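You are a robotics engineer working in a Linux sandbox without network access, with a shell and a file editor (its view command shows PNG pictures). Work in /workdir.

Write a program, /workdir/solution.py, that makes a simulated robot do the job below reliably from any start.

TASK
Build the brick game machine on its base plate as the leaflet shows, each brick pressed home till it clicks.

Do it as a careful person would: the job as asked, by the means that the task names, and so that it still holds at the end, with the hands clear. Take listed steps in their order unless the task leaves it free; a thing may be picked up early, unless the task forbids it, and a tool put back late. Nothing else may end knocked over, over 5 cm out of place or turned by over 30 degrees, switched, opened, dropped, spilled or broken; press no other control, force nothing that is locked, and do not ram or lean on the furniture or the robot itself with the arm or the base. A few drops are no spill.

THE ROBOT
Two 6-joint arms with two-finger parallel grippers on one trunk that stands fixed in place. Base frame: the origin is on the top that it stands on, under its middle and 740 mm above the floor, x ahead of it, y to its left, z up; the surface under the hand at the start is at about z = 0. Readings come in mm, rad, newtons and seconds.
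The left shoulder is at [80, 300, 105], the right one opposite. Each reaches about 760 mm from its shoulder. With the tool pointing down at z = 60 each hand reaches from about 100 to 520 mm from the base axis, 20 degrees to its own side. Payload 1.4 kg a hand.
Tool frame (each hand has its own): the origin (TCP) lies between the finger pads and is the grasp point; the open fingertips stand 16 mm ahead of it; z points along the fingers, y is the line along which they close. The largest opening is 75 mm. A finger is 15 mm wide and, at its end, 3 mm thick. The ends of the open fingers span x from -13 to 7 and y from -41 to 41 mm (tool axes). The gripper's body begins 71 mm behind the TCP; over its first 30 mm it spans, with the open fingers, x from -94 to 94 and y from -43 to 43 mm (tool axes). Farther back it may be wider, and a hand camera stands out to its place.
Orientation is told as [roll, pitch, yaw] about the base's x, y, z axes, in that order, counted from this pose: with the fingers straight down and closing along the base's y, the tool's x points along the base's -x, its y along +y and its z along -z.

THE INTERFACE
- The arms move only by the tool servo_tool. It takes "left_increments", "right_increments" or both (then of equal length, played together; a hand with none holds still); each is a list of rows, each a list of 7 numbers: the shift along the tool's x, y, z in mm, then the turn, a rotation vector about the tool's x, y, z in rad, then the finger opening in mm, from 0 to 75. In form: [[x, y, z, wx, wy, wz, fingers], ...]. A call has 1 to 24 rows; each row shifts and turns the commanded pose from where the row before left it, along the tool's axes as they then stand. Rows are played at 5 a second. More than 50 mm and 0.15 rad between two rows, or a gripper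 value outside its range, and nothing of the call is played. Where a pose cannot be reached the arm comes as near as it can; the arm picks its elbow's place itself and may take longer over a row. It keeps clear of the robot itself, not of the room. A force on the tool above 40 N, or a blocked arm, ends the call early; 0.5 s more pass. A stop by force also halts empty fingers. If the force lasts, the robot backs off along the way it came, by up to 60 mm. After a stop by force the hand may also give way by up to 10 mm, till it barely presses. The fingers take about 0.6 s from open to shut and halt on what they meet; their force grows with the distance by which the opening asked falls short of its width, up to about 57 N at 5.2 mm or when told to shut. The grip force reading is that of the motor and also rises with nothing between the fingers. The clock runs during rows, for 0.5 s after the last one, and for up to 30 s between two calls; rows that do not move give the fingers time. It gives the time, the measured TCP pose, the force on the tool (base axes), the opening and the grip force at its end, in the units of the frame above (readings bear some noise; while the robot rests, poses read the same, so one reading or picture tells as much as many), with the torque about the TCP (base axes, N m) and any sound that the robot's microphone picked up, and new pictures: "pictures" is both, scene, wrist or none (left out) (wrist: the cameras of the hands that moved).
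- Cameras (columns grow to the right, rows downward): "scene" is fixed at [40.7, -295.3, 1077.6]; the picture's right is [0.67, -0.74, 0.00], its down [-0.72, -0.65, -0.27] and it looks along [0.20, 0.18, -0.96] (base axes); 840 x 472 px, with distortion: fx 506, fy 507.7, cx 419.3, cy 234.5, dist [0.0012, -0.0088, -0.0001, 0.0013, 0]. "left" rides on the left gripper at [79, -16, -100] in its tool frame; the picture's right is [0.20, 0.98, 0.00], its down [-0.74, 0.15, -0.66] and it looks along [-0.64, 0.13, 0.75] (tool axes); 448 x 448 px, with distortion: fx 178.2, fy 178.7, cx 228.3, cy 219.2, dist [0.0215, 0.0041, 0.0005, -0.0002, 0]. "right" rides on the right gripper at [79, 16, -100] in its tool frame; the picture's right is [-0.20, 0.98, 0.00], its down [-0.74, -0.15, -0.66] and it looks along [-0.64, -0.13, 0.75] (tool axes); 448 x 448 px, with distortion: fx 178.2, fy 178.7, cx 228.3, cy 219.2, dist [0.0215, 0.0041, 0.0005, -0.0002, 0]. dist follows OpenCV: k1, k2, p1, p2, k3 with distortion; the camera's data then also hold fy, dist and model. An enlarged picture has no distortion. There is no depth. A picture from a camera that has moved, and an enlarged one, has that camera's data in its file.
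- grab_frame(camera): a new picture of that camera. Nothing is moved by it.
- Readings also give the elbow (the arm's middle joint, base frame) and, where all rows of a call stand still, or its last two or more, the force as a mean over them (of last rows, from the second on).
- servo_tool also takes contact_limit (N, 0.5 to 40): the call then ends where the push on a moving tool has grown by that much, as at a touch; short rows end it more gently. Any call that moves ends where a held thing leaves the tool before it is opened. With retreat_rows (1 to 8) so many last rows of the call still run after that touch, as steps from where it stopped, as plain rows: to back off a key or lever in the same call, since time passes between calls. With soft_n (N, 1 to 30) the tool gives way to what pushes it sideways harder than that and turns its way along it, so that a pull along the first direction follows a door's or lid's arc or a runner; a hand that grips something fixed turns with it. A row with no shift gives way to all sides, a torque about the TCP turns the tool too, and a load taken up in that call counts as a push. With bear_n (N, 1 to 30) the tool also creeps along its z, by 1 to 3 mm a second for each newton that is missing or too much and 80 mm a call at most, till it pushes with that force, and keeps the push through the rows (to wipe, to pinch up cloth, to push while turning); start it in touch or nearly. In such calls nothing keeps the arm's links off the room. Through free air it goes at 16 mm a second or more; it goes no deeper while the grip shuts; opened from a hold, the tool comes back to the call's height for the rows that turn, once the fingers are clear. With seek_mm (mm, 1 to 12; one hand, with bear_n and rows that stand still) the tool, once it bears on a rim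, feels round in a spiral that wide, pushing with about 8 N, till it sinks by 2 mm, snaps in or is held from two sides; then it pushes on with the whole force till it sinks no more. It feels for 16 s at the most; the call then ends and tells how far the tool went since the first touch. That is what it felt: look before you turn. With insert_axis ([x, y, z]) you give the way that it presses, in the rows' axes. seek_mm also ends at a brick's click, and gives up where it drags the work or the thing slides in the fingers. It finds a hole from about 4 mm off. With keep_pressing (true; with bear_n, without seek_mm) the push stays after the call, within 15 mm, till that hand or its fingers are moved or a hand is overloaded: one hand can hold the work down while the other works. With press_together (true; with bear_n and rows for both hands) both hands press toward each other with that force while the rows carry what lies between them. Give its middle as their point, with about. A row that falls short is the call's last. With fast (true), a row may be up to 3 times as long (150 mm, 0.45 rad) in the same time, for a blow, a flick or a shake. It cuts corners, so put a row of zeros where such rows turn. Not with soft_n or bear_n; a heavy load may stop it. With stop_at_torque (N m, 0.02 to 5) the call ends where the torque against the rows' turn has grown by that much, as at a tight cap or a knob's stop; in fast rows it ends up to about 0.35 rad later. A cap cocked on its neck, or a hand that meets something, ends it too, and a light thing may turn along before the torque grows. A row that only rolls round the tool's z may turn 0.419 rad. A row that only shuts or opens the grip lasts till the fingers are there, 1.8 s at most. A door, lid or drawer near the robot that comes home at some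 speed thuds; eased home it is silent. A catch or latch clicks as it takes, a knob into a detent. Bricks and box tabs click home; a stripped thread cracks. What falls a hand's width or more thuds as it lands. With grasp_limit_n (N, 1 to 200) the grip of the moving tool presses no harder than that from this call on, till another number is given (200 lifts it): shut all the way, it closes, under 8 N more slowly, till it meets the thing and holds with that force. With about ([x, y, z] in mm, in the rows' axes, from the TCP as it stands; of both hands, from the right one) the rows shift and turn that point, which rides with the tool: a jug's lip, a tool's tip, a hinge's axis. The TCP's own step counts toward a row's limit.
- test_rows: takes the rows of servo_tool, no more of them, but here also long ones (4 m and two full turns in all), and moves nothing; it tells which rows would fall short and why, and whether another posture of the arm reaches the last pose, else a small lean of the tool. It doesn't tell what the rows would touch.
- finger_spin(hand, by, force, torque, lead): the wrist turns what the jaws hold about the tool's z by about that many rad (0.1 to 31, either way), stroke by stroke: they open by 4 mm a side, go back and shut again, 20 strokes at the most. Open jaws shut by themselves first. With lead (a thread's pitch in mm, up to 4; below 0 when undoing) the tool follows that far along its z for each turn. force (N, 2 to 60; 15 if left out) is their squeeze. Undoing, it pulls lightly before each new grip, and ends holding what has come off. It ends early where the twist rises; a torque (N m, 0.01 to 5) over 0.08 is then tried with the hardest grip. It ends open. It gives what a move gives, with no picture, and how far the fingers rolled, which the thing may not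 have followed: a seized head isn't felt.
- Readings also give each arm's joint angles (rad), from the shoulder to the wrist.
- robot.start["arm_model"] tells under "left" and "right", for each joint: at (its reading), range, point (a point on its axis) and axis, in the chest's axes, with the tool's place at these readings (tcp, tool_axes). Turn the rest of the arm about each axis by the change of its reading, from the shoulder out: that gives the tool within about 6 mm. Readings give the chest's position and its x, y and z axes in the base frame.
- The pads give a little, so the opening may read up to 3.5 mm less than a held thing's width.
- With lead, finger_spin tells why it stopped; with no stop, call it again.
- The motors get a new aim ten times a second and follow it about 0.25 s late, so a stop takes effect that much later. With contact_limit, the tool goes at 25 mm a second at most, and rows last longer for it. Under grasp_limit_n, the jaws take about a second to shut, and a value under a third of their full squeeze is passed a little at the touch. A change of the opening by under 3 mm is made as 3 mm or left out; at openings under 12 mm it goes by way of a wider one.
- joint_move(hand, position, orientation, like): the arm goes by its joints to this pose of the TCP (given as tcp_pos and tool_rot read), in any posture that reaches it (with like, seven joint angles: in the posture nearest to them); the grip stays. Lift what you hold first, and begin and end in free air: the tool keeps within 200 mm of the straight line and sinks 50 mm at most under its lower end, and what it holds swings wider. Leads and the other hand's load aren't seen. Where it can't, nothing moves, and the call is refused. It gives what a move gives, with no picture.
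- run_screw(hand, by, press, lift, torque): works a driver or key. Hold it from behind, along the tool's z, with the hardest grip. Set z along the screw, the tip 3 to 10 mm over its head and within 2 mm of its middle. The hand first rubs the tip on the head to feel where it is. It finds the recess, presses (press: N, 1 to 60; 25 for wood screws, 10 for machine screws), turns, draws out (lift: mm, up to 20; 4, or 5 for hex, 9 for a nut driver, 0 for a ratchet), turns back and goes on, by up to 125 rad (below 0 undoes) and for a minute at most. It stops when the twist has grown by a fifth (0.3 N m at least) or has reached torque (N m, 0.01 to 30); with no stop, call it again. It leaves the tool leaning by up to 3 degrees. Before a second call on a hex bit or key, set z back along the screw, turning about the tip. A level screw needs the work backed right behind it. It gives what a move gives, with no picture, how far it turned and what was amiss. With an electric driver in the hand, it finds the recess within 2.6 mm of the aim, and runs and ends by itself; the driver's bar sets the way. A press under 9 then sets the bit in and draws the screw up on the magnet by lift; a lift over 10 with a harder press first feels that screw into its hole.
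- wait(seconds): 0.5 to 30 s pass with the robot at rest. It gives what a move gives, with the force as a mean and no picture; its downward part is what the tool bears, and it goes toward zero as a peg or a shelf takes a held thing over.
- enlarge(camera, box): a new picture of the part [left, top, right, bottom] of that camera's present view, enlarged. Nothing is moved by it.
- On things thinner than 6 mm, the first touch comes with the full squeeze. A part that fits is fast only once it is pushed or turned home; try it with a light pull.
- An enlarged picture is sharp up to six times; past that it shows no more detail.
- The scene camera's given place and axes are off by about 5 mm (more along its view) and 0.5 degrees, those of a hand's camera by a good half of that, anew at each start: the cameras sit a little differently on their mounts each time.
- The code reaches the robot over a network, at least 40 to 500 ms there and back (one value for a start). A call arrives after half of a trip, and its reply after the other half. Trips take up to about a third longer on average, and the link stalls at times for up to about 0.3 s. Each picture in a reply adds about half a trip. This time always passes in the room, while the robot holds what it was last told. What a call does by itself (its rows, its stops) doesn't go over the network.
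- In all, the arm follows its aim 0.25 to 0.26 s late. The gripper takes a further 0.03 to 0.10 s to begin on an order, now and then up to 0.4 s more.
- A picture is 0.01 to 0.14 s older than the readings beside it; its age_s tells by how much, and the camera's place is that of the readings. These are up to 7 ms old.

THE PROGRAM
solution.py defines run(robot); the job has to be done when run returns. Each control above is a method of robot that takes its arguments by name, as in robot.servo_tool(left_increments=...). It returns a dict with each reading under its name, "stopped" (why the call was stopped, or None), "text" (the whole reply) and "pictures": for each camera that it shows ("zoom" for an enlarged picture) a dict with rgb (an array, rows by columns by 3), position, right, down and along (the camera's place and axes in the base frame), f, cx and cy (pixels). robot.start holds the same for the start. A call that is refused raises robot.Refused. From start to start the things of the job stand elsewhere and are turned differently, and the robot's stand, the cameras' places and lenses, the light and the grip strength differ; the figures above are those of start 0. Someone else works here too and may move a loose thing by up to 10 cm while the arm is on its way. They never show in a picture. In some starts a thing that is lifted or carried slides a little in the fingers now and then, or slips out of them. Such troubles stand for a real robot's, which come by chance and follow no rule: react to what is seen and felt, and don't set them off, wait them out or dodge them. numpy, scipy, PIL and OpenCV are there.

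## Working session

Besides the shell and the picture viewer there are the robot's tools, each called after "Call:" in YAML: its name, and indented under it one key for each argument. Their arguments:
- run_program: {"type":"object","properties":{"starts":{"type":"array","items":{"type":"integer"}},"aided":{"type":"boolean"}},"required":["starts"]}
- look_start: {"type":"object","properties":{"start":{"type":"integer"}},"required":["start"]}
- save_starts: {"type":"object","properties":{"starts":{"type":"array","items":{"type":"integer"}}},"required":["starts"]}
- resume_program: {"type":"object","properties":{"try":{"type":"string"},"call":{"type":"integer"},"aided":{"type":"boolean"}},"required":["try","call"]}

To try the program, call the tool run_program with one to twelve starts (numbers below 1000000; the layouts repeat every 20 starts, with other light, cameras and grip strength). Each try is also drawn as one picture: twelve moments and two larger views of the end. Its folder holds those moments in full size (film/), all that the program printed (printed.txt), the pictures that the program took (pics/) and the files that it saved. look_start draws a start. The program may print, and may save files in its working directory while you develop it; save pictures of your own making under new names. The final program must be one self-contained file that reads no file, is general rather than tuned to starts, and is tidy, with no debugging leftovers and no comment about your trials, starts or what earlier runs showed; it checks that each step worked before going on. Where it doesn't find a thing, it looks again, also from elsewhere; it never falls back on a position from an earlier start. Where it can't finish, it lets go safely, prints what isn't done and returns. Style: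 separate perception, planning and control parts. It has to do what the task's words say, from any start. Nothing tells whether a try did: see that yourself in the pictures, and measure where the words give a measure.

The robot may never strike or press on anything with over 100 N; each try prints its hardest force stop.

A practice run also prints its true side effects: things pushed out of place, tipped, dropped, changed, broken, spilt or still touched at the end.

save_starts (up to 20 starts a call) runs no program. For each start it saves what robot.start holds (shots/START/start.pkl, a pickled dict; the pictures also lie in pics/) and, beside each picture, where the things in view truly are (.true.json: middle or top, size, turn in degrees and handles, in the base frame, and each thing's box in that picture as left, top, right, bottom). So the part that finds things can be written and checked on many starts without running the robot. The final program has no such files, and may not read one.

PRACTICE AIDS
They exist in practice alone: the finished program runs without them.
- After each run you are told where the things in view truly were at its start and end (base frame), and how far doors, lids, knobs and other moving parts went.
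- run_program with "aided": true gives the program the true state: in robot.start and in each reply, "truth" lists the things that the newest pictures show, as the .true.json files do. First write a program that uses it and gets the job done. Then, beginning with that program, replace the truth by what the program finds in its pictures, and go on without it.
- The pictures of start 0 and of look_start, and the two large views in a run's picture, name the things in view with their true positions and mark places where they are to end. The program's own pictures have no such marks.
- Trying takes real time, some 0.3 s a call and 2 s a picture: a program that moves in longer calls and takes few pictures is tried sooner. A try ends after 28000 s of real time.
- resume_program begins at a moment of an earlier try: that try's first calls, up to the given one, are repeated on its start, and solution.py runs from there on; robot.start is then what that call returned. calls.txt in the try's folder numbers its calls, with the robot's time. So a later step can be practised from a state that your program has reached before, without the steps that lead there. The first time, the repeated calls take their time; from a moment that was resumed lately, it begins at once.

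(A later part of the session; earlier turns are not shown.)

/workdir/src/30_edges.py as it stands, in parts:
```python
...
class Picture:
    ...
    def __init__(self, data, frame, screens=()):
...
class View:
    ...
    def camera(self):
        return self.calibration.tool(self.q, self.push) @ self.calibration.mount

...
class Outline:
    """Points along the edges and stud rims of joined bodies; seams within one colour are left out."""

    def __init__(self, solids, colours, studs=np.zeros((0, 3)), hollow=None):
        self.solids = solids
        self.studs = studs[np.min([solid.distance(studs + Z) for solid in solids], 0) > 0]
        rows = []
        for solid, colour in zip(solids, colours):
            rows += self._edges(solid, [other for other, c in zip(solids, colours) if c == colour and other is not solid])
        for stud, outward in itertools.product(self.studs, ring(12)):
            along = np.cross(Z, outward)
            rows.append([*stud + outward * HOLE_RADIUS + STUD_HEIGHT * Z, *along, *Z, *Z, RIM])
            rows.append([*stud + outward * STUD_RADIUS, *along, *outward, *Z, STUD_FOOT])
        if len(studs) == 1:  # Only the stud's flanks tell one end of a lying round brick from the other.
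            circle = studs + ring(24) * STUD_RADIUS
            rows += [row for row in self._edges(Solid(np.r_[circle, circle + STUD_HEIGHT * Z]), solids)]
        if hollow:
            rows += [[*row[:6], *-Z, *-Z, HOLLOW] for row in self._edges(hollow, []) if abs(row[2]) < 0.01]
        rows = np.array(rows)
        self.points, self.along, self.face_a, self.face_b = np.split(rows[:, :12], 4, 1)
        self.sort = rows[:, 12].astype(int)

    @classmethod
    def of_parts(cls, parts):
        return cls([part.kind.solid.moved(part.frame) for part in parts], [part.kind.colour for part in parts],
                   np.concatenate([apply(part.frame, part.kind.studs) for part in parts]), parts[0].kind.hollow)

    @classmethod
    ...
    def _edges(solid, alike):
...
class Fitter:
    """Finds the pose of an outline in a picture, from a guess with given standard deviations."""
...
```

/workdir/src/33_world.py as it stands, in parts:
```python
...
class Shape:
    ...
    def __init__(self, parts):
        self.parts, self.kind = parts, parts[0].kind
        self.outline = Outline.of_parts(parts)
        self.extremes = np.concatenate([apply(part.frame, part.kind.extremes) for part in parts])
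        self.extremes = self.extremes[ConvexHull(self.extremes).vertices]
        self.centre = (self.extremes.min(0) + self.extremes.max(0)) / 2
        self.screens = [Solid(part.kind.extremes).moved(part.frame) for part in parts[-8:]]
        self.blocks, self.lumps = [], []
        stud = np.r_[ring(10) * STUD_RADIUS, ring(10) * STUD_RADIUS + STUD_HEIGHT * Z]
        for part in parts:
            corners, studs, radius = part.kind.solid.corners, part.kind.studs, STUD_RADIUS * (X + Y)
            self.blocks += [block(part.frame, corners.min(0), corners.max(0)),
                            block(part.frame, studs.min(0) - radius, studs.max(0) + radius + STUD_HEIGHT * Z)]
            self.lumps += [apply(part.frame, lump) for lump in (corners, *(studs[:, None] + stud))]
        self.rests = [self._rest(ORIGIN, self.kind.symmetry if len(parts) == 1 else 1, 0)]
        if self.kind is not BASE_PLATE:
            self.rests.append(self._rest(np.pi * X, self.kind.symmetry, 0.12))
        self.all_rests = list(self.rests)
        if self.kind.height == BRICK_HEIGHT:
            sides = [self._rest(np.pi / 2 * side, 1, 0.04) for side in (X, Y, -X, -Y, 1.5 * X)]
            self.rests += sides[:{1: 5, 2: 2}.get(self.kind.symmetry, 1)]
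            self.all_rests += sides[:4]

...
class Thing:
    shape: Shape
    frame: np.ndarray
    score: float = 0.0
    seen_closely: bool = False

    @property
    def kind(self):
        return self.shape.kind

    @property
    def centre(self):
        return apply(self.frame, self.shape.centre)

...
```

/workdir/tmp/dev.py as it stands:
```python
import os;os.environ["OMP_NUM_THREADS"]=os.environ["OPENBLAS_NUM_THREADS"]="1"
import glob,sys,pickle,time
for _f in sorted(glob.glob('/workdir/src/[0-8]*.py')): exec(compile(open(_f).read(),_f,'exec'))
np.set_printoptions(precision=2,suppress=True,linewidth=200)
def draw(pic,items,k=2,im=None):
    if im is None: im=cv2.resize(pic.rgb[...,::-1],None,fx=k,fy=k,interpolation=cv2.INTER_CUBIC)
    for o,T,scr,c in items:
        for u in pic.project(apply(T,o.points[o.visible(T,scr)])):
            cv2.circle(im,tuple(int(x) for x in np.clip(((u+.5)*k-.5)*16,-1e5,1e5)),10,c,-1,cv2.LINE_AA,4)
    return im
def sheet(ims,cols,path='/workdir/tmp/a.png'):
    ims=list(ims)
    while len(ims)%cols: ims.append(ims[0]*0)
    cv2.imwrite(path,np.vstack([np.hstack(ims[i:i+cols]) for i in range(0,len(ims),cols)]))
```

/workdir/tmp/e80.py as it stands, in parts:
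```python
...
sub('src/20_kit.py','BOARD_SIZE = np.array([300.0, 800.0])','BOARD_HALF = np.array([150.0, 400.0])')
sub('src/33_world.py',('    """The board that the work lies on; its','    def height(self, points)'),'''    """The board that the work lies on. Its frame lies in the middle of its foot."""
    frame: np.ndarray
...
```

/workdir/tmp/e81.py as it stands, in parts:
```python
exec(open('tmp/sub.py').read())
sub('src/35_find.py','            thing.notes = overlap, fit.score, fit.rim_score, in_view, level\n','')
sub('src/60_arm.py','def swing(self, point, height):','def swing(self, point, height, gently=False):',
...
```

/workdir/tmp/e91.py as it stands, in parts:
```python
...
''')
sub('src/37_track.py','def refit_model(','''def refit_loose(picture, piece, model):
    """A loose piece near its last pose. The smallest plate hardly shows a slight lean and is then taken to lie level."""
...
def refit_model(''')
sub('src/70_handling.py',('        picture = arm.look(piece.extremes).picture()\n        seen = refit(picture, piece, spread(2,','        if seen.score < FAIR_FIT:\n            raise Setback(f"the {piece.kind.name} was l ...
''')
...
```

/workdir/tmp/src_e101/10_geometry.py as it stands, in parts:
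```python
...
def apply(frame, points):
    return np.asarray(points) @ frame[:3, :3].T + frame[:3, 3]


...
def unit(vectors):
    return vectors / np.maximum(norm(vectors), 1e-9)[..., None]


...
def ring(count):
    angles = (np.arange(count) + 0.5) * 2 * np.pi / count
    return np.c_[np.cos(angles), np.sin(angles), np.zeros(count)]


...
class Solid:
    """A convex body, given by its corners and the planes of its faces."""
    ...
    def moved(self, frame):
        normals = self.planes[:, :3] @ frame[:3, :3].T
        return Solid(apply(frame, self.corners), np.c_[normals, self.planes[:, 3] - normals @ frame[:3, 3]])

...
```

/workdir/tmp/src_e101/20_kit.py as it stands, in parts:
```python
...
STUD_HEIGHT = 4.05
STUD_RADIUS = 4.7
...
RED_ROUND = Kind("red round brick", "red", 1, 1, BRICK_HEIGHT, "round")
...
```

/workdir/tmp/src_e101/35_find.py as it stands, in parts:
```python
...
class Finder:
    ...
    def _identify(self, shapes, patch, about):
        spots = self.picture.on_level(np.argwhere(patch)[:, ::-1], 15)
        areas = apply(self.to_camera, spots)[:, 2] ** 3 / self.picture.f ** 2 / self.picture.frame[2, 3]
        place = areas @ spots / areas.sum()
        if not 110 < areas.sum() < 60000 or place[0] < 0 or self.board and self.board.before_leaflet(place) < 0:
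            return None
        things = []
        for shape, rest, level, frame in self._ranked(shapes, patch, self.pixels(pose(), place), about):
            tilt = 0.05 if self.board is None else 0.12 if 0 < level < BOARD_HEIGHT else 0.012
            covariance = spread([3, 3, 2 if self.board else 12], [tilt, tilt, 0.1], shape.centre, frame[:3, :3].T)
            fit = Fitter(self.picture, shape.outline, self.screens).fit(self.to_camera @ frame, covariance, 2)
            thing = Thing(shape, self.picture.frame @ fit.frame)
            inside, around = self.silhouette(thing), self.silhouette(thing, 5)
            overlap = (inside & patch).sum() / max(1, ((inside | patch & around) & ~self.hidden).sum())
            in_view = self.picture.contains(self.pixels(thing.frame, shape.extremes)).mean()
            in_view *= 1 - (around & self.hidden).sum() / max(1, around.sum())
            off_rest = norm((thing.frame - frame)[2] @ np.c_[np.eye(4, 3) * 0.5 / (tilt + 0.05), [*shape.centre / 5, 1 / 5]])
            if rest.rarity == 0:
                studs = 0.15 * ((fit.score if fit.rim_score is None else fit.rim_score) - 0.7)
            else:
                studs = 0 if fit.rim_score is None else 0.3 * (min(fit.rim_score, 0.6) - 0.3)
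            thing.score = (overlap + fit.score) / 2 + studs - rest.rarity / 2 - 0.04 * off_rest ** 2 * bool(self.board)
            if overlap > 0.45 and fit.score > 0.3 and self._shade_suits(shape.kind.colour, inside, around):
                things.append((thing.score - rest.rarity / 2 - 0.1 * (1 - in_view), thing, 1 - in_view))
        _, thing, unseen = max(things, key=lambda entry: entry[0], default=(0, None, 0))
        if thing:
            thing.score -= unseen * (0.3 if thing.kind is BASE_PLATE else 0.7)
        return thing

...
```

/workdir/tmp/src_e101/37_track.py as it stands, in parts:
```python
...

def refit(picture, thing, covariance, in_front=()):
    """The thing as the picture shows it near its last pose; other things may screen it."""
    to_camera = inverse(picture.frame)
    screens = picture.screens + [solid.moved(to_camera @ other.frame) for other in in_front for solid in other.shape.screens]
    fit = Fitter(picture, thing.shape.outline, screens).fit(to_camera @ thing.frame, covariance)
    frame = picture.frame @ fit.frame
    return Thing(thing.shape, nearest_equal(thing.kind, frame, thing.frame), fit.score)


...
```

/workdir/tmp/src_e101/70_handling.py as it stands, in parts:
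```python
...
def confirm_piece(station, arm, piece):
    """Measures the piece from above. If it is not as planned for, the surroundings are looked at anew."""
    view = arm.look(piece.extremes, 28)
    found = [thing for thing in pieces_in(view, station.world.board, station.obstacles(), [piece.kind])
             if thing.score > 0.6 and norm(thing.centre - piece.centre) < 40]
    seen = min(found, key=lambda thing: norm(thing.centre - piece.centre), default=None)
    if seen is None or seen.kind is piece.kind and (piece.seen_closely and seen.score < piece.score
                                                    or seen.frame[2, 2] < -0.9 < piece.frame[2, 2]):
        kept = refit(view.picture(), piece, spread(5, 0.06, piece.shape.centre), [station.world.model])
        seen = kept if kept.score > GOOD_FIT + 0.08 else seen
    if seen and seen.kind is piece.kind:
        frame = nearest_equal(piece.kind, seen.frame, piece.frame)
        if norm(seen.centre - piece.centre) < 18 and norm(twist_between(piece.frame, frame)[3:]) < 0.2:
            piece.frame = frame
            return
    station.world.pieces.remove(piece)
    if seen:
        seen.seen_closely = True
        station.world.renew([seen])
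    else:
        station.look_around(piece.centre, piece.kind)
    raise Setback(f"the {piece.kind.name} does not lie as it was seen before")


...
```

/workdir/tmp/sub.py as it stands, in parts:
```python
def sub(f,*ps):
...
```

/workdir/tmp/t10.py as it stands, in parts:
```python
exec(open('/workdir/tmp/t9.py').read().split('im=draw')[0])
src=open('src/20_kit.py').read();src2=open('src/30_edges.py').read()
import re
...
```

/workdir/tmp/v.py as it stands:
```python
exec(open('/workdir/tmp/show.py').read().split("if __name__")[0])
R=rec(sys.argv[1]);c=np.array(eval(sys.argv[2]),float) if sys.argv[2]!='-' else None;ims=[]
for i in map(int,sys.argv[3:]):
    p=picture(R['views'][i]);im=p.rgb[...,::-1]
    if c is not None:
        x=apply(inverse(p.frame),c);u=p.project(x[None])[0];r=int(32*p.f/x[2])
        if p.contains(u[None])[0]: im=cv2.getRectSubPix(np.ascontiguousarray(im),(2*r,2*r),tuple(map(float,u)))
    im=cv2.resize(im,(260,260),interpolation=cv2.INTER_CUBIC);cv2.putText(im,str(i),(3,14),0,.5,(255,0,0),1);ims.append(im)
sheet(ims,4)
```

```bash
cd /workdir && cat src/80_job.py; cat runs/070_start1309/printed.txt | head -60
```

```text
# =============================================================================
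# The job
# =============================================================================

class Job:
    """Works through the leaflet, part by part."""

    TRIES = 24

    def __init__(self, robot):
        self.station = Station(robot)
        self.arms, self.world = self.station.arms, self.station.world
        self.troubles = Setback, robot.Refused
        self.loose = 0         # parts that have yet to click
        self.silent = 0        # how many of them were pressed in vain
        self.newest = None     # the part that was put on last, until it is made fast
        self.unsettled = False  # whether something was heard to pop or fall

    @property
    def built(self):
        return self.world.model.shape.parts if self.world.model else ()

    @property
    def missing(self):
        return [part for part in LEAFLET[1:] if part not in self.built]

    def persist(self, step, *arguments):
        """Repeats a step until it tells that it is done, tidying up after each setback."""
        for _ in range(self.TRIES):
            try:
                if step(*arguments):
                    return
            except self.troubles as trouble:
                print(f"Setback: {trouble}")
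                self.recover(isinstance(trouble, ModelMoved))
        raise Setback("too many tries have failed")

    def recover(self, model_moved=False):
        """Gets the hands empty and into free air, and finds the model again if need be."""
        for tries_left in (2, 1, 0):
            try:
                for arm in self.station.working_arm_first():
                    self.free_hand(arm)
                self.station.last_driven = None
                if model_moved:
                    self.station.find_model()
                    self.station.inspect_model()
                return
            except self.troubles as trouble:
                if isinstance(trouble, ModelMoved) and not tries_left:
                    raise LookupError(trouble) from trouble
                print(f"Setback: {trouble}")

    def free_hand(self, arm):
        if arm.held and arm.opening > 5:
            arm.relax()
            arm.rise(30)
            set_down(self.station, arm, spots_as_held(self.arms, self.world, arm))
            return
        lost, arm.held = arm.held, None
        if self.station.space(arm).room_clearance(arm.q, arm.opening) < 12:
            arm.relax()
            arm.grip(min(arm.opening + 5, FULL_OPENING))
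            arm.rise(30)
        if lost:
            self.station.look_around(np.r_[apply(arm.tool, lost.centre)[:2], BOARD_HEIGHT], lost.kind)

    def prepare(self):
        self.station.survey()
        self.world.model.frame = best_heading(self.arms, self.world)
        return True

    def advance(self, tried):
        """Moves a piece on its way to the next place of the model; tells whether it is there."""
        self.secure()
        part = self.missing[0]
        self.world.settle()
        moves = itertools.islice(Planner(self.arms, self.world, part, tried).moves(), 60)
        move = next(filter(self.station.can_take, moves), None)
        if move is None:
            self.station.search_table(part.kind)
            return False
        arm = move.arm
        tried.append(move)
        pick_up(self.station, move)
        if move.spot is not None:
            set_down(self.station, arm, [move.spot, *spots_as_held(self.arms, self.world, arm)])
            return False
        _, target = Planner(self.arms, self.world, part).seat(arm, move.grasp, arm.held)
        if target is None:
            raise Setback(f"the {part.kind.name} cannot be seated as it is held")
        try:
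            Seating(self.station, arm, part, target).run()
        except self.troubles:
            if part in self.missing:
                raise
            self.recover()
        self.newest = part
        return True

    def listen(self):
        """Counts in the sounds since the last time. A part that comes loose pops once for each that bears it."""
        sounds = self.station.sounds
        pops = [sound for sound, _ in itertools.groupby(sounds)].count("pop")
        self.loose = max(self.loose + pops - sounds.count("click"), int(sounds[-1:] == ["pop"]))
        self.unsettled |= any(sound != "click" for sound in sounds)
        sounds.clear()

    def press_home(self, spots, owed):
        """Presses on one spot after the other as long as more than so many clicks are owed."""
        while spots and self.loose > owed:
            spot = spots.pop(0)
            press_with_fingertips(self.station, spot)
            self.listen()
            self.steady_bearer(spot.part)
        return True

    def steady_bearer(self, part):
        """Each push on a jutting part levers on its bearer, which is therefore pressed down again."""
        if juts_out(part):
            self.persist(self.press_home, spots_on_bearer(part, self.built)[:1], -1)

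    def make_fast(self, part):
        """Gets the click that a new part owes."""
        clicked = "click" in self.station.sounds
        self.loose += 1
        self.listen()
        self.steady_bearer(part)
        if not clicked:
            self.persist(self.press_home, spots_on(part, self.built), self.loose - 1)

    def secure(self):
        """Presses home what has come loose, and inspects the model if there is doubt about it."""
        for _ in range(3):
            self.listen()
            self.persist(self.press_home, spots_for_loose_part(self.built), self.silent)
            if self.loose > self.silent or self.unsettled:
                self.persist(self.inspect)
            self.silent = self.loose
            if not self.station.sounds:
                return

    def inspect(self):
        count = len(self.missing)
        self.station.inspect_model()
        self.loose, self.unsettled = max(0, self.loose + count - len(self.missing)), False
        return True

    def build(self):
        self.persist(self.prepare)
        for _ in range(2 * len(LEAFLET)):
            self.persist(self.advance, [])
            self.make_fast(self.newest)
            print(f"Step {self.newest.step}: the {self.newest.kind.name} is on")
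            self.unsettled |= not self.missing
            self.secure()
            if not self.missing:
                return

    def finish(self):
        self.recover()
        for arm in self.arms:
            self.station.park(arm)

    def report(self):
        if self.loose:
            print(f"Not confirmed: {self.loose} of the parts gave no click, even when pressed again")
        for part in self.missing:
            print(f"Not done: the {part.kind.name} of step {part.step} is not built in")


def run(robot):
    job = Job(robot)
    for stage in (job.build, job.finish):
        try:
            stage()
        except Exception as trouble:
            print(f"Giving up: {trouble}")
    job.report()
built 17 t 2503 cpu 289
```

```bash
cd /workdir && cat > tmp/e102.py <<'EOF'
import sys; sys.path.insert(0,'tmp')
from sub import sub
sub('src/30_edges.py',
'''    def __init__(self, solids, colours, studs=np.zeros((0, 3)), hollow=None):''',
'''    def __init__(self, solids, colours, studs=np.zeros((0, 3)), hollow=None, flanks=False):''',
'''        if len(studs) == 1:  # Only the stud's flanks tell one end of a lying round brick from the other.
            circle = studs + ring(24) * STUD_RADIUS
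            rows += [row for row in self._edges(Solid(np.r_[circle, circle + STUD_HEIGHT * Z]), solids)]
''','''        for stud in studs if flanks else ():
            circle = stud + ring(24) * STUD_RADIUS
            rows += self._edges(Solid(np.r_[circle, circle + STUD_HEIGHT * Z]), solids)
''',
'''    def of_parts(cls, parts):
        return cls([part.kind.solid.moved(part.frame) for part in parts], [part.kind.colour for part in parts],
                   np.concatenate([apply(part.frame, part.kind.studs) for part in parts]), parts[0].kind.hollow)
''','''    def of_parts(cls, parts, flanks=False):
        studs = np.concatenate([apply(part.frame, part.kind.studs) for part in parts])
        return cls([part.kind.solid.moved(part.frame) for part in parts], [part.kind.colour for part in parts],
                   studs, parts[0].kind.hollow, flanks)
''')
sub('src/33_world.py',
'''        self.outline = Outline.of_parts(parts)
''','''        self.outline = Outline.of_parts(parts)
        # Only the stud's flanks tell one end of a lying round brick from the other.
        self.search_outline = Outline.of_parts(parts, flanks=True) if self.kind is RED_ROUND else self.outline
''',
'''self.kind.symmetry, 0.12))''','''self.kind.symmetry, 0.23 if self.kind is RED_ROUND else 0.12))''',
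'''    seen_closely: bool = False
''','')
sub('src/35_find.py','Fitter(self.picture, shape.outline, self.screens)','Fitter(self.picture, shape.search_outline, self.screens)')
sub('src/70_handling.py',
'''    if seen is None or seen.kind is piece.kind and (piece.seen_closely and seen.score < piece.score
                                                    or seen.frame[2, 2] < -0.9 < piece.frame[2, 2]):
''','''    if seen is None or seen.kind is piece.kind and easily_mistaken(seen, piece, view.camera[:3, 3]):
''',
'''        seen.seen_closely = True
''','')
sub('src/37_track.py',
'''def refit(picture, thing''','''def easily_mistaken(seen, known, eye):
    """Whether a piece may only seem turned over: now upside down, or a round brick seen end on."""
    axis = seen.frame[:3, 2]
    end_on = seen.kind is RED_ROUND and abs(axis @ unit(seen.centre - eye)) > 0.85
    return axis[2] < -0.9 < known.frame[2, 2] or end_on and axis @ known.frame[:3, 2] < -0.8


def refit(picture, thing''')
EOF
python3 tmp/e102.py && sh mk.sh && time python3 tmp/t104.py
```

```text
down far none 1 [0. 0. 0.]
down far ok 9 [0.77 0.77 0.79]
down near ok 9 [0.69 0.74 0.78]
lying far none 4 [0. 0. 0.]
lying far ok 71 [0.66 0.74 0.86]
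lying far wrong 3 [0.23 0.4  0.5 ]
lying near none 2 [0. 0. 0.]
lying near ok 99 [0.73 0.81 0.9 ]
lying near wrong 4 [0.49 0.65 0.85]
up far none 29 [0. 0. 0.]
up far ok 228 [0.62 0.79 0.87]
up far wrong 4 [0.66 0.79 0.87]
up near none 1 [0. 0. 0.]
up near ok 249 [0.69 0.78 0.84]
[('405', 19, 'up', 'far', 0.72, -1), ('417', 253, 'lying', 'near', 0.88, 0), ('417', 256, 'lying', 'near', 0.69, 0), ('501', 6, 'up', 'far', 0.87, -1), ('1301', 6, 'up', 'far', 0.86, -1)]
real	1m2.219s
user	1m56.239s
sys	0m4.111s
```

```bash
cd /workdir && grep -n -i "setback\|Step \|Giving\|Not conf" runs/070_start1309/dev.txt | head -80; cat tmp/lg.sh
```

```text
38:[276 c158 v58] PRINT Step 2: the purple 2x4 brick is on
56:[339 c218 v74] PRINT Step 2: the purple 2x4 brick is on
74:[397 c272 v89] PRINT Step 3: the purple 2x4 brick is on
79:[417 c289 v94] PRINT Setback: the black 2x2 brick sits askew in the fingers
90:[492 c320 v101] PRINT Setback: the black 2x2 brick does not lie as it was seen before
97:[517 c331 v105] PRINT Setback: the black 2x2 brick does not lie as it was seen before
113:[575 c380 v118] PRINT Step 3: the black 2x2 brick is on
130:[625 c429 v136] PRINT Setback: the model is not where it was
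139:[708 c485 v147] PRINT Setback: the model is not where it was
148:[794 c547 v161] PRINT Setback: the model is not where it was
158:[872 c602 v172] PRINT Setback: the model is not where it was
178:[978 c683 v190] PRINT Step 4: the purple 1x2 brick is on
199:[1066 c760 v208] PRINT Step 4: the purple 1x2 brick is on
219:[1133 c822 v225] PRINT Step 5: the purple 2x4 brick is on
240:[1215 c893 v242] PRINT Step 5: the purple 2x4 brick is on
258:[1270 c947 v257] PRINT Step 6: the purple 1x4 brick is on
276:[1325 c998 v271] PRINT Step 6: the teal sloped brick is on
292:[1380 c1048 v284] PRINT Step 7: the black 2x4 plate is on
298:[1408 c1059 v287] PRINT Setback: the white 1x2 plate does not lie as it was seen before
304:[1442 c1072 v290] PRINT Setback: the white 1x2 plate does not lie as it was seen before
309:[1467 c1082 v292] PRINT Setback: the white 1x2 plate does not lie as it was seen before
331:[1526 c1141 v313] PRINT Setback: the model is not where it was
372:[1718 c1276 v342] PRINT Step 8: the white 1x2 plate is on
503:[1926 c1523 v468] PRINT Setback: the model is not where it was
547:[2102 c1661 v499] PRINT Step 8: the red round brick is on
563:[2150 c1706 v511] PRINT Step 9: the teal 2x4 brick is on
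587:[2235 c1782 v531] PRINT Step 10: the purple 1x4 brick is on
610:[2328 c1859 v549] PRINT Step 10: the yellow 2x4 brick is on
628:[2401 c1920 v566] PRINT Setback: the model is not where it was
648:[2495 c1976 v571] PRINT Step 11: the purple 2x4 plate is on
# lg.sh RUN_START PART : log lines of that part
f=$(ls -d runs/${1%_*}*_start${1#*_} | tail -1)/dev.txt
awk -v p="#$2 " '/PICK/{on=index($0,p)>0} on' $f | sed -e 's/  */ /g' -e 's/\[ /[/g' -e 's/ miss//' | cut -c1-${3:-150}
```

```bash
cd /workdir && sed -n '74,178p' runs/070_start1309/dev.txt | sed -e 's/  */ /g' -e 's/\[ /[/g' -e 's/ miss//' | cut -c1-170
```

```text
[397 c272 v89] PRINT Step 3: the purple 2x4 brick is on
[397 c272 v89] PICK #4 black 2x2 brick [368. 101. 21.] y-3 t1 s0.87 left own 197 cost 1.7 facing 0 pitch -0.15 studs False skew 0.00 None
[404 c276 v90] found ['black 2x2 brick [366. 100. 20.] y-3 t0 s0.71']
[410 c283 v92] grasp err [0.47 0.77 -0.07 -0.03 -0.62 -0.3 ] pulses 1 s0.56
[414 c287 v93] held 30.7 0.47 [0.3 0.26 -0.12 -0.12 0.64 -0.27]
[417 c289 v94] PRINT Setback: the black 2x2 brick sits askew in the fingers
[436 c304 v95] found []
[436 c304 v95] look_around
[440 c306 v96] found ['purple 1x2 brick [187. -85. 13.] y54 t0 s0.87', 'purple 1x4 brick [177. 107. 11.] y9 t1 s0.78', 'black 2x2 brick [169. 21. 9.] y30 t180 s0.68', 'wh
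[450 c309 v97] found ['purple 1x4 brick [178. 105. 14.] y10 t1 s0.74', 'purple 1x2 brick [189. -87. 14.] y54 t1 s0.88', 'black 2x2 brick [170. 19. 10.] y30 t179 s0.70', '
[450 c309 v97] PICK #4 black 2x2 brick [170. 19. 12.] y30 t179 s0.70 left own 35 cost 21.5 facing 3 pitch 2.27 studs False skew 0.00 [296. 170. 25.]
[474 c313 v98] found []
[474 c313 v98] look_around
[479 c315 v99] found ['purple 1x2 brick [187. -85. 13.] y54 t0 s0.87', 'purple 1x4 brick [177. 107. 10.] y9 t1 s0.78', 'black 2x2 brick [169. 21. 9.] y31 t180 s0.66', 're
[488 c318 v100] found ['purple 1x4 brick [178. 105. 14.] y10 t2 s0.74', 'purple 1x2 brick [188. -88. 13.] y54 t1 s0.91', 'black 2x2 brick [170. 19. 13.] y30 t1 s0.63']
[492 c320 v101] found ['purple 1x4 brick [176. 106. 12.] y10 t1 s0.85', 'purple 1x2 brick [184. -88. 12.] y54 t1 s0.72', 'black 2x2 brick [166. 20. 12.] y30 t0 s0.76', 'w
[492 c320 v101] PRINT Setback: the black 2x2 brick does not lie as it was seen before
[492 c320 v101] PICK #4 black 2x2 brick [166. 20. 12.] y30 t0 s0.76 left own 46 cost 1.6 facing 2 pitch -0.15 studs False skew 0.00 None
[496 c323 v102] found []
[496 c323 v102] look_around
[504 c326 v103] found ['purple 1x2 brick [187. -85. 13.] y54 t0 s0.89', 'purple 1x4 brick [177. 107. 11.] y9 t1 s0.78', 'black 2x2 brick [169. 21. 9.] y31 t180 s0.68', 'w
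[513 c329 v104] found ['purple 1x2 brick [188. -88. 13.] y54 t1 s0.90', 'purple 1x4 brick [178. 105. 13.] y10 t3 s0.75', 'black 2x2 brick [170. 19. 13.] y30 t1 s0.60', 'w
[517 c331 v105] found ['purple 1x4 brick [175. 106. 14.] y10 t2 s0.82', 'purple 1x2 brick [184. -88. 13.] y54 t1 s0.74', 'purple 1x4 brick [176. -448. 12.] y-99 t100 s0.5
[517 c331 v105] PRINT Setback: the black 2x2 brick does not lie as it was seen before
[517 c331 v105] PICK #4 black 2x2 brick [166. 20. 13.] y30 t1 s0.76 right own 38 cost 1.7 facing 0 pitch -0.15 studs False skew 0.00 None
[529 c336 v106] found ['black 2x2 brick [171. 22. 14.] y30 t1 s0.70']
[536 c343 v108] grasp err [0.19 -0.42 1.16 0.05 0.11 0.1 ] pulses 1 s0.69
[540 c347 v109] held 30.7 0.65 [0.14 -0.04 1.11 0.26 -0.18 0.08]
[544 c349 v110] appro 0 [-4.24 0.32 31.81 -0.2 -1.2 -0.16] 0.65 0.81 F [-7.4 -7.8 -4.2] W [348. -15.8 35. ] [0.2 -0.2] d0.0
[550 c355 v111] land 0 [-5.44 1.29 6.42 -0.52 -0.32 -0.07] 0.66 0.76 F [-3.6 -3. 0.8] W [347.9 -16. 35.4] [0.1 -0.2] d-0.4
[551 c357 v112] land 0 [0.74 -3.94 6.69 0.41 -0.41 -0.36] 0.69 0.77 F [-1.2 -1.2 -0.4] W [347.9 -15.2 35.4] [0.1 -0.1] d0.1
[552 c359 v113] land 0 [-0.21 0.05 6.85 1.06 0.36 -0.64] 0.70 0.78 F [0.5 0.6 0.3] W [348.2 -15.5 35.4] [0.1 -0.1] d-1.0
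[555 c362 v114] land 0 [-0.25 -0.39 4.15 0.74 0.25 -0.62] 0.71 0.77 F [-0.4 -0.1 -0.6] W [347.9 -15.7 35.2] [0.1 -0.1] d-0.7
[558 c365 v115] push 3.5 [-0.2 -0.42 4.05 0.73 0.3 -0.63] 0.73 0.77 F [-2.9 -2.7 -0.1] W [348. -16.5 34.9] [0.3 -0.1] d-0.6
[561 c368 v116] push 9.0 [0.02 0.11 2.9 0.46 0.24 -0.06] 0.70 0.77 F [-1.3 0.4 8. ] W [347.1 -16.3 34.2] [0.3 -0. ] d-0.6
[564 c369 v116] HEARD click | ['push', 'press']
[565 c371 v117] push 12.0 [-0.04 0.15 0.23 0.16 0.11 -0.05] 0.70 0.78 F [1.3 1.7 11.3] W [346.5 -16.1 33.9] [0.3 -0. ] d-0.4
[568 c374 v118] push 15.0 [-0.01 0.16 0.26 0.14 -0.03 -0.03] 0.70 0.79 F [-2. -3.2 13.2] W [345.7 -16.1 33.5] [0.5 -0. ] d-0.3
[575 c380 v118] SEATED black 2x2 brick
[575 c380 v118] PRINT Step 3: the black 2x2 brick is on
[575 c380 v118] PICK #5 purple 1x2 brick [184. -88. 13.] y54 t1 s0.74 left own 65 cost 5.6 facing 3 pitch -0.15 studs True skew 0.00 None
[583 c384 v119] found ['purple 1x2 brick [190. -86. 15.] y54 t1 s0.83']
[594 c394 v121] grasp err [1.28 -0.65 -0.8 -0.28 -0.68 0.03] pulses 2 s0.61
[598 c398 v122] held 24.0 0.59 [0.27 -0.49 -0.98 0.65 -0.04 0.31]
[602 c400 v123] appro 0 [-8.17 5.02 27.72 0.77 0.44 0.57] 0.50 0.53 F [-5.9 5.6 -3. ] W [366.2 -2.3 34.3] [0.9 -0.2] d0.0
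[608 c407 v125] obser 0 [-6.13 3.41 6.38 -0.66 0.17 0. ] 0.53 0.52 F [-2.8 3. 0.6] W [366.4 -1.7 34.6] [0.5 -0.4] d-0.1
[608 c407 v125] land 0 [-6.13 3.41 6.38 -0.66 0.17 0. ] 0.53 0.52 F [-2.8 3. 0.6] W [366.4 -1.7 34.6] [0.5 -0.4] d-0.1
[610 c410 v127] obser 0 [-1.57 0.67 8.33 -0.25 -0.4 -0.88] 0.46 0.52 F [-0.5 -1.1 0. ] W [365.6 -3.8 35.1] [0.6 -0.3] d-0.5
[610 c410 v127] land 0 [-1.57 0.67 8.33 -0.25 -0.4 -0.88] 0.46 0.52 F [-0.5 -1.1 0. ] W [365.6 -3.8 35.1] [0.6 -0.3] d-0.5
[612 c413 v129] obser 0 [0. 0.6 8.28 -0.24 -0.91 -0.61] 0.51 0.53 F [4.3 -3.1 2.2] W [365.6 -3.8 35.2] [0.6 -0.3] d0.4
[612 c413 v129] land 0 [0. 0.6 8.28 -0.24 -0.91 -0.61] 0.51 0.53 F [4.3 -3.1 2.2] W [365.6 -3.8 35.2] [0.6 -0.3] d0.4
[614 c416 v131] obser 0 [-0.13 0.65 8.2 -0.01 -0.68 -0.94] 0.42 0.52 F [-1.4 0.6 -0.4] W [365.4 -3.8 35.1] [0.6 -0.2] d0.3
[614 c416 v131] land 0 [-0.13 0.65 8.2 -0.01 -0.68 -0.94] 0.42 0.52 F [-1.4 0.6 -0.4] W [365.4 -3.8 35.1] [0.6 -0.2] d0.3
[615 c419 v133] obser 0 [0.2 0.28 7.96 0.09 -0.68 -0.28] 0.48 0.51 F [1. -1.7 0.1] W [365.3 -3.9 35.1] [0.7 -0.2] d0.9
[615 c419 v133] land 0 [0.2 0.28 7.96 0.09 -0.68 -0.28] 0.48 0.51 F [1. -1.7 0.1] W [365.3 -3.9 35.1] [0.7 -0.2] d0.9
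[625 c429 v136] comes 0 [0.27 0.21 12.51 -0.19 -1.03 -0.32] 0.58 0.52 F [4.9 -5.8 0.5] W [365.8 -4. 35.1] [0.6 -0.3] d0.1
[625 c429 v136] PRINT Setback: the model is not where it was
[644 c444 v137] found ['purple 1x2 brick [147. 3. 14.] y91 t1 s0.83']
[644 c444 v137] find_model
[663 c453 v139] inspect_model
[672 c456 v140] PICK #5 purple 1x2 brick [147. 3. 14.] y91 t1 s0.83 left own 31 cost 6.2 facing 1 pitch 0.00 studs True skew 0.00 None
[684 c461 v141] found ['purple 1x2 brick [147. 2. 14.] y90 t1 s0.85']
[693 c470 v143] grasp err [0.65 0.46 -1.09 -0.03 -0.11 -0.21] pulses 1 s0.57
[697 c474 v144] held 24.0 0.63 [-0.27 -0.44 -0.73 0.3 0.1 0.18]
[700 c476 v145] appro 0 [4.08 -5.69 27.55 -0.93 0.06 -0.48] 0.46 0.51 F [-4.9 5.9 -3.4] W [368.4 -2.8 34.7] [0.5 -0.4] d0.0
[708 c485 v147] PRINT Setback: the model is not where it was
[726 c500 v148] found ['purple 1x2 brick [149. 2. 14.] y120 t1 s0.87']
[726 c500 v148] find_model
[745 c508 v150] inspect_model
[753 c511 v151] PICK #5 purple 1x2 brick [149. 2. 14.] y120 t1 s0.87 left own 67 cost 6.4 facing 3 pitch 0.00 studs True skew 0.00 None
[761 c515 v152] found ['purple 1x2 brick [148. 1. 15.] y120 t1 s0.87']
[777 c533 v157] grasp err [-0.98 -0.38 -0.87 -0.07 1.04 -0.03] pulses 7 s0.67
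[781 c537 v158] held 24.0 0.72 [0.26 0.18 -0.82 -1.23 0.01 0.32]
[788 c540 v159] appro 0 [-3.09 0.57 29.25 0.86 -0.49 0.33] 0.48 0.51 F [-5.9 6. -2.5] W [369. -3.2 34.3] [0.7 -0.2] d0.0
[794 c547 v161] PRINT Setback: the model is not where it was
[812 c562 v162] found ['purple 1x2 brick [149. 0. 15.] y120 t1 s0.87']
[812 c562 v162] find_model
[830 c570 v164] inspect_model
[845 c577 v165] allows True
[845 c577 v165] PICK #5 purple 1x2 brick [149. 0. 15.] y120 t1 s0.87 left own 24 cost 7.3 facing 1 pitch 0.00 studs True skew 0.00 None
[850 c579 v166] found ['purple 1x2 brick [148. 0. 14.] y120 t1 s0.85']
[860 c589 v168] grasp err [0.32 0.59 -0.83 0.53 0.1 0.3 ] pulses 2 s0.58
[864 c593 v169] held 24.0 0.62 [-0.05 0.22 -0.77 0.57 -0.47 0.41]
[866 c595 v170] appro 0 [2.67 -5.8 28.95 -1.25 0.56 0.54] 0.44 0.51 F [-6.1 7.2 -3.6] W [368.7 -3.3 34.8] [0.4 -0.4] d0.0
[872 c602 v172] PRINT Setback: the model is not where it was
[891 c617 v173] found ['purple 1x2 brick [147. -0. 14.] y120 t1 s0.87']
[891 c617 v173] find_model
[910 c625 v175] inspect_model
[924 c631 v176] allows True
[924 c631 v176] PICK #5 purple 1x2 brick [147. -0. 14.] y120 t1 s0.87 right own 30 cost 7.7 facing 3 pitch -0.15 studs True skew 0.00 None
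[927 c633 v177] found ['purple 1x2 brick [148. 3. 15.] y120 t1 s0.92']
[940 c646 v180] grasp err [0.7 0.02 -0.37 0.46 -0.23 0.32] pulses 4 s0.71
[944 c650 v181] held 24.0 0.73 [-0.03 -0.45 -0.52 -0.05 -0.12 0.36]
[946 c652 v182] appro 0 [0.97 -9.29 22.78 -2.01 1.82 -0.93] 0.77 0.74 F [-6. -5.9 -4.7] W [367.2 -3.9 34.7] [0.1 -1.1] d0.0
[952 c658 v183] land 0 [4.04 -4.57 6.44 1.14 0.35 -0.19] 0.73 0.70 F [-3.6 -2.6 0. ] W [366.9 -4.9 34.8] [0.2 -0.9] d-0.0
[954 c660 v184] land 0 [0.05 0.05 3.74 0.26 0.02 0.37] 0.75 0.72 F [3.9 3.4 1.7] W [364.5 -8.2 35.3] [0. -0.9] d-0.4
[955 c662 v185] land 0 [0.23 -0.13 5.61 0.02 -0.33 0.54] 0.71 0.71 F [1.2 1.7 0.6] W [364.1 -8.4 35. ] [0.1 -0.8] d-0.4
[958 c665 v186] land 0 [0.28 0.26 3.38 0.42 -0.37 0.68] 0.77 0.71 F [2.9 2.4 2.2] W [364.7 -9.1 35.1] [0.1 -0.9] d-0.4
[961 c668 v187] push 3.5 [0.31 0.28 3.43 0.36 -0.46 0.69] 0.77 0.70 F [-2.3 -0.9 2.5] W [365.1 -9.7 34.3] [0.2 -0.9] d-0.4
[964 c671 v188] push 5.0 [0.4 0.37 1.25 0.72 -0.67 0.96] 0.79 0.69 F [-3. -2.5 2.4] W [365.1 -9.7 34.4] [0.2 -0.9] d-0.3
[966 c672 v188] HEARD click | ['push', 'press']
[968 c674 v189] push 7.0 [0.4 0.35 0.4 0.75 -0.7 0.97] 0.77 0.70 F [-4.2 -3.9 4.3] W [364.4 -9.5 33.8] [0.4 -0.9] d0.4
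[971 c677 v190] push 9.0 [0.45 0.38 0.36 0.78 -0.76 1.07] 0.80 0.70 F [-4.1 -3.5 6.2] W [364.4 -9.3 33.8] [0.3 -0.9] d0.1
[978 c683 v190] SEATED purple 1x2 brick
[978 c683 v190] PRINT Step 4: the purple 1x2 brick is on
```

```bash
cd /workdir && cat src/75_seating.py
```

```text
# =============================================================================
# Control: pressing a piece home
# =============================================================================

class Seating:
    """Brings the held piece over its studs by sight, sets it on them and presses till it clicks."""

    PLAY = 0.5  # between neighbouring pieces
    NUDGES = 11
    TRIES = 12

    def __init__(self, station, arm, part, target):
        self.station, self.arm, self.part, self.target = station, arm, part, target
        self.model = station.world.model
        self.studs = apply(inverse(target) @ part.frame, engaged_studs(part))
        self.open_side = away_from_neighbours(part, self.model.shape.parts)
        self.away = np.round(self.open_side @ target[:3, :2])
        self.ranging = Ranging(arm.calibration.mount[:3, 3])
        self.miss = None     # the twist from the seat to the piece, as last seen
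        self.found = None    # where the seat was before the piece came near
        self.level = np.inf  # the seat's height while the model stands on the board
        self.sunk = 0.0      # how far the last push took the piece down
        self.clings = False  # whether the model has risen with the piece
        self.touches = False  # whether the piece was last seen on the model
        self.drifts = []     # how far each landing ended from where it was foreseen
        self.hover = 3.2     # how high over the studs the piece is lined up
        self.heard = len(arm.sounds)

    @property
    def tolerance(self):
        reach, is_round = self.part.kind.half[0], self.part.kind.form == "round"
        return tolerances(0.4, 0.7 * self.hover, 0.45 / max(reach, 25), 0.1 if is_round else 0.3 / reach)

    @property
    def seat(self):
        return self.model.frame @ self.target

    def observe(self, widely=False):
        """Measures model and piece in one picture. Down on its studs, the piece may be hidden by its neighbours."""
        arm, kind, reach = self.arm, self.part.kind, 100 if widely else 22
        near_seat = apply(self.target, box([*-kind.half - reach, -reach], [*kind.half + reach, 0]))
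        near_seat = apply(self.model.frame, np.clip(near_seat, self.model.shape.extremes.min(0), self.model.shape.extremes.max(0)))
        picture = arm.look(np.r_[arm.load.extremes, near_seat], 14 if widely else 4).picture()
        seen = refit_model(picture, self.model, self.target[:3, 3], widely, [arm.load])
        if seen.score < GOOD_FIT and not widely:
            return self.observe(True)
        if seen.score < GOOD_FIT:
            raise ModelMoved("the model is not where it was")
        self.model.frame, self.model.score = seen.frame, seen.score
        self.miss = twist_between(self.seat, arm.load.frame)
        if measure_hold(arm, picture, [self.model]):
            arm.held.frame = self.ranging.steadied(arm.held)
            self.miss = twist_between(self.seat, arm.load.frame)
        elif self.miss[2] > STUD_HEIGHT + 1:
            raise Setback(f"the {kind.name} sits askew in the fingers")
        self.clings |= self.near_studs() and self.seat[2, 3] > self.level + 2.5 + max(0, self.miss[2] - STUD_HEIGHT)

    def near_studs(self):
        return norm(self.miss[:2]) < PITCH / 2 and abs(self.miss[2]) < STUD_HEIGHT + 2.5

    def over_studs(self):
        return norm(self.miss[:2]) < 3 and self.miss[2] > -2.5 and norm(self.miss[3:5]) < 0.15

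    def astray(self):
        return self.miss is None or self.miss[2] > 15

    def clicked(self):
        return self.arm.sounds[self.heard:][-1:] == ["click"]

    def engaged(self):
        deep = self.miss[2] < 1.3 or self.sunk > 0.9 and self.miss[2] < STUD_HEIGHT - 1
        return self.clings or self.over_studs() and deep

    def approach(self):
        """Comes down a little away from the pieces that stand beside the seat."""
        arm, aside = self.arm, 5.0 * self.open_side

        def waiting(height):
            return self.model.frame @ shift(aside + height * Z) @ self.target

        if self.miss is not None:
            arm.rise(12)
        self.station.travel(arm, arm.posture(waiting(30) @ inverse(arm.held.frame)))
        self.observe(True)
        if self.found is None:
            self.found = self.seat[:2, 3]
        if aside.any() or norm(self.miss[:2]) > 10:
            arm.align(arm.held.frame, waiting(30), tolerances(2, 5, 0.03, 0.03))
        arm.slide(waiting(13) @ inverse(arm.held.frame))
        arm.align(arm.held.frame, waiting(STUD_HEIGHT), tolerances(2, 5, 0.03, 0.03), 13 - STUD_HEIGHT, 3)
        arm.swing(arm.held.frame[:3, 3], waiting(STUD_HEIGHT + self.hover + 0.5)[2, 3])

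    def arc(self):
        """The twist, in the seat's axes, by which the piece moves for each mm that the shoulder raises it."""
        shoulder = self.arm.chain.jacobian(self.arm.q, self.arm.held.frame[:3, 3])[:, 1]
        return (shoulder.reshape(2, 3) @ self.seat[:3, :3]).ravel() / shoulder[2]

    def landing(self, offset):
        """The pose on the studs' tops. It leans back, as the shoulder will tip the piece while it goes down."""
        return twisted(self.seat, np.r_[offset, STUD_HEIGHT, 0.6 * STUD_HEIGHT * self.arc()[3:]])

    def clear_of_neighbours(self, offset):
        """The nearest offset above which the piece can wait on the shoulder's arc without pushing a neighbour."""
        waiting = offset + (self.miss[2] - STUD_HEIGHT) * self.arc()[:2]
        return offset + self.away * np.maximum(-self.away * waiting - self.PLAY, 0)

    def land(self, offset):
        """Nudges the piece over its studs and lowers it onto them, unless it is caught high above them."""
        arm, offset = self.arm, offset - np.sum(self.drifts, 0) / (len(self.drifts) + 0.7)
        for nudges, leniency in enumerate(np.geomspace(1, 2.5, self.NUDGES + 1)):
            self.observe()
            self.touches = self.near_studs()
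            if self.astray() and nudges > 1:
                return
            if norm(self.seat[:2, 3] - self.found) > 15:
                raise Setback(f"the {self.part.kind.name} pushes the model along")
            self.level, aim = min(self.level, self.seat[2, 3] + 0.5), self.clear_of_neighbours(offset)
            error, effect = arm.misalignment(arm.held.frame, self.landing(aim), self.tolerance, self.hover)
            as_before = self.drifts and not nudges
            if within_tolerance(error, leniency) and not as_before or self.engaged() or nudges == self.NUDGES:
                break
            arm.nudge(error, effect)
        foreseen, self.touches = aim - (error * self.tolerance)[:2] @ self.seat[:2, :2], True
        self.lower()
        arm.ease()
        self.observe()
        self.drifts.append(np.clip(self.miss[:2] - foreseen, -1.5, 1.5))

    def lower(self):
        touch = min(self.seat[2, 3], self.level + 1) + min(self.miss[2], STUD_HEIGHT)
        self.arm.swing(self.arm.held.frame[:3, 3], touch - 1.2, gently=juts_out(self.part))

    def lift_off(self):
        """Raises the piece for another landing, only a little if the shoulder's arc leads into a neighbour."""
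        self.hover = max(1.5, self.PLAY / max(self.PLAY / self.hover, *(-self.away * self.arc()[:2])))
        self.arm.swing_up(self.hover + 0.5)

    def enough(self, patience):
        """The force at which to give up on a piece that does not sink. One below the studs' tops gets more of it."""
        height, jutting = self.miss[2], juts_out(self.part)
        if jutting and height > STUD_HEIGHT - 0.3:
            return 3 + 0.7 * patience
        patience += 4 * (0.8 < height < STUD_HEIGHT - 0.9)
        return 2.5 + 2.4 * len(self.studs) + patience * (0.5 if jutting else 2)

    def push(self, patience):
        """Presses harder step by step, to one step past the click or until the piece sinks no more or not at all."""
        arm, heard, touch = self.arm, len(self.arm.sounds), None
        for force in rising_forces(self.part):
            before, clicked = self.miss[2], "click" in arm.sounds[heard:]
            arm.press(apply(arm.held.frame, self.studs.mean(0)), force)
            strained = norm(arm.force) > 33
            arm.ease()
            self.observe()
            touch = self.miss[2] if touch is None else touch
            self.sunk = touch - self.miss[2]
            stalled = before - self.miss[2] < 0.15 and (self.sunk < 0.4 or self.miss[2] < 0.8) and force >= self.enough(patience)
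            if clicked or stalled or strained or "pop" in arm.sounds[heard:] or not self.over_studs():
                return

    def feel_distance(self):
        """A piece that did not go on rests on the studs' tops, which tells how far from the camera it is."""
        arm, lowest = self.arm, apply(twisted(pose(), self.miss), self.studs)[:, 2].min()
        arm.held.frame = self.ranging.felt_higher(arm.held, 0.9 * np.clip(STUD_HEIGHT - lowest, -2, 2), arm.tool[2, :3])
        self.miss = twist_between(self.seat, arm.load.frame)

    def comes_free(self):
        """Lifts the piece a little at a time, and tells whether it is seen to leave the model behind."""
        with contextlib.suppress(ModelMoved):
            for _ in range(3):
                if self.clings:
                    break
                self.arm.swing_up(6)
                self.observe(True)
                if not self.near_studs():
                    return True
        return False

    def caught(self):
        """Whether the piece is on its studs in spite of a setback, so that it would carry the model off."""
        if self.clicked() or not self.touches:
            return self.touches
        self.arm.relax()
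        if self.comes_free():
            return False
        self.lower()
        return True

    def let_go(self):
        arm, space = self.arm, self.station.space(self.arm)
        openings = [min(arm.grasp.width + play, FULL_OPENING) for play in (16, 12, 9, 6)]
        arm.held, self.model.shape = None, self.model.shape.plus(self.part)
        arm.relax()
        arm.grip(next((opening for opening in openings if space.clearance(arm.q, opening) > 1), openings[-1]))
        arm.swing_up(7)
        arm.rise(23)

    def put_on(self):
        arm, failures = self.arm, []
        for _ in range(self.TRIES):
            if self.astray():
                self.approach()
            self.sunk, self.heard, offset = 0.0, len(arm.sounds), likeliest_offset(failures)
            self.land(offset)
            if self.engaged() or norm(self.miss[:2] - offset) < 1.2 and not self.astray():
                self.push(len(failures))
                if self.engaged() or self.clicked() and self.miss[2] < STUD_HEIGHT / 2:
                    return
                if not self.over_studs():
                    raise ModelMoved("the model gave way")
                if "pop" in arm.sounds[self.heard:]:
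                    raise Setback("a part of the model has come loose")
                if self.sunk < 0.4:
                    self.feel_distance()
                failures.append(self.miss[:2])
                arm.relax()
            self.lift_off()
        raise Setback(f"the {self.part.kind.name} does not go onto its studs")

    def run(self):
        """Leaves the piece on its studs with the hand above it."""
        try:
            self.put_on()
        except Setback:
            if not (self.arm.has_load and self.caught()):
                raise
        self.let_go()


def press_with_fingertips(station, spot):
    """Presses on a spot with the shut fingers, harder step by step up to a sound, and once more unless it juts out."""
    model = station.world.model
    point, along = apply(model.frame, spot.top), heading(model.frame @ spot.part.frame)
    options = {arm: station.space(arm).fingertip_pose(point, along, spot.forces[-1]) for arm in station.arms}
    arm = min(options, key=lambda arm: options[arm][0] + 150 * (arm is not station.working_arm_first()[0]))
    _, tool = options[arm]
    if tool is None:
        return
    tool, tip = inverse(model.frame) @ tool, shift(apply(inverse(tool) @ model.frame, spot.top))
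    station.travel(arm, arm.posture(model.frame @ shift(20 * Z) @ tool), 30)
    seen = refit_model(arm.look(model.extremes).picture(), model, spot.top, True)
    if seen.score < GOOD_FIT:
        raise ModelMoved("the model is not where it was")
    model.frame = seen.frame
    arm.grip(0)
    arm.slide(model.frame @ shift(8 * Z) @ tool)
    arm.align(tip, model.frame @ tool @ tip, tolerances(1.0, 2.5, 0.06, 0.06), 4.0)
    heard = len(arm.sounds)
    arm.swing(tip[:3, 3], apply(model.frame, spot.top)[2] - 0.8)
    for force in spot.forces:
        sounded = arm.sounds[heard:]
        arm.press(tip[:3, 3], force)
        if sounded or juts_out(spot.part) and arm.sounds[heard:] or norm(arm.force) > HARDEST_PRESS:
            break
    arm.relax()
    arm.swing(tip[:3, 3], apply(model.frame, spot.top)[2] + 5)
    arm.rise(18)
```

```bash
cd /workdir && python3 tmp/v.py 070_start1309 "[366,-3,35]" 133 134 146 147 183 && cat tmp/show.py | head -60
```

```text
exec(open('/workdir/tmp/dev.py').read())
KN={k.name:k for k in KIT}
def rec(r): return pickle.load(open(glob.glob(f'/workdir/runs/*{r}/rec.pkl')[-1] if '_' in r else sorted(glob.glob(f'/workdir/runs/*_start{r}/rec.pkl'))[-1],'rb'))
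def picture(v):
    d=dict(v['data']);d['rgb']=cv2.imdecode(d['rgb'],1)
    return Picture(d,v['camera'],[s.moved(inverse(v['mount'])) for s in finger_solids(v['opening'])])
def shape_of(f): return piece_shape(KN[f[1]]) if f[1] in KN else model_shape(LEAFLET[:f[2]])
if __name__=='__main__':
    ims=[];k=1.5 if len(sys.argv)<4 else 1 if len(sys.argv)<6 else .7
    for a in sys.argv[1:]:
        r,i=a.split(':');R=rec(r);raw=i.endswith('r');i=int(i.rstrip('r'));p=picture(R['views'][i]);I=inverse(p.frame)
        F={f[1]:f for f in sorted(R['fits'],key=lambda f:f[6]) if f[0]==i and not raw}
        ims.append(draw(p,[(shape_of(f).outline,I@f[5],p.screens+[Solid(x).moved(I) for x in f[7]],(0,255,0) if f[1] in KN else (0,0,255)) for f in F.values()],k))
    sheet(ims,min(3 if k>.9 else 4,len(ims)))
```

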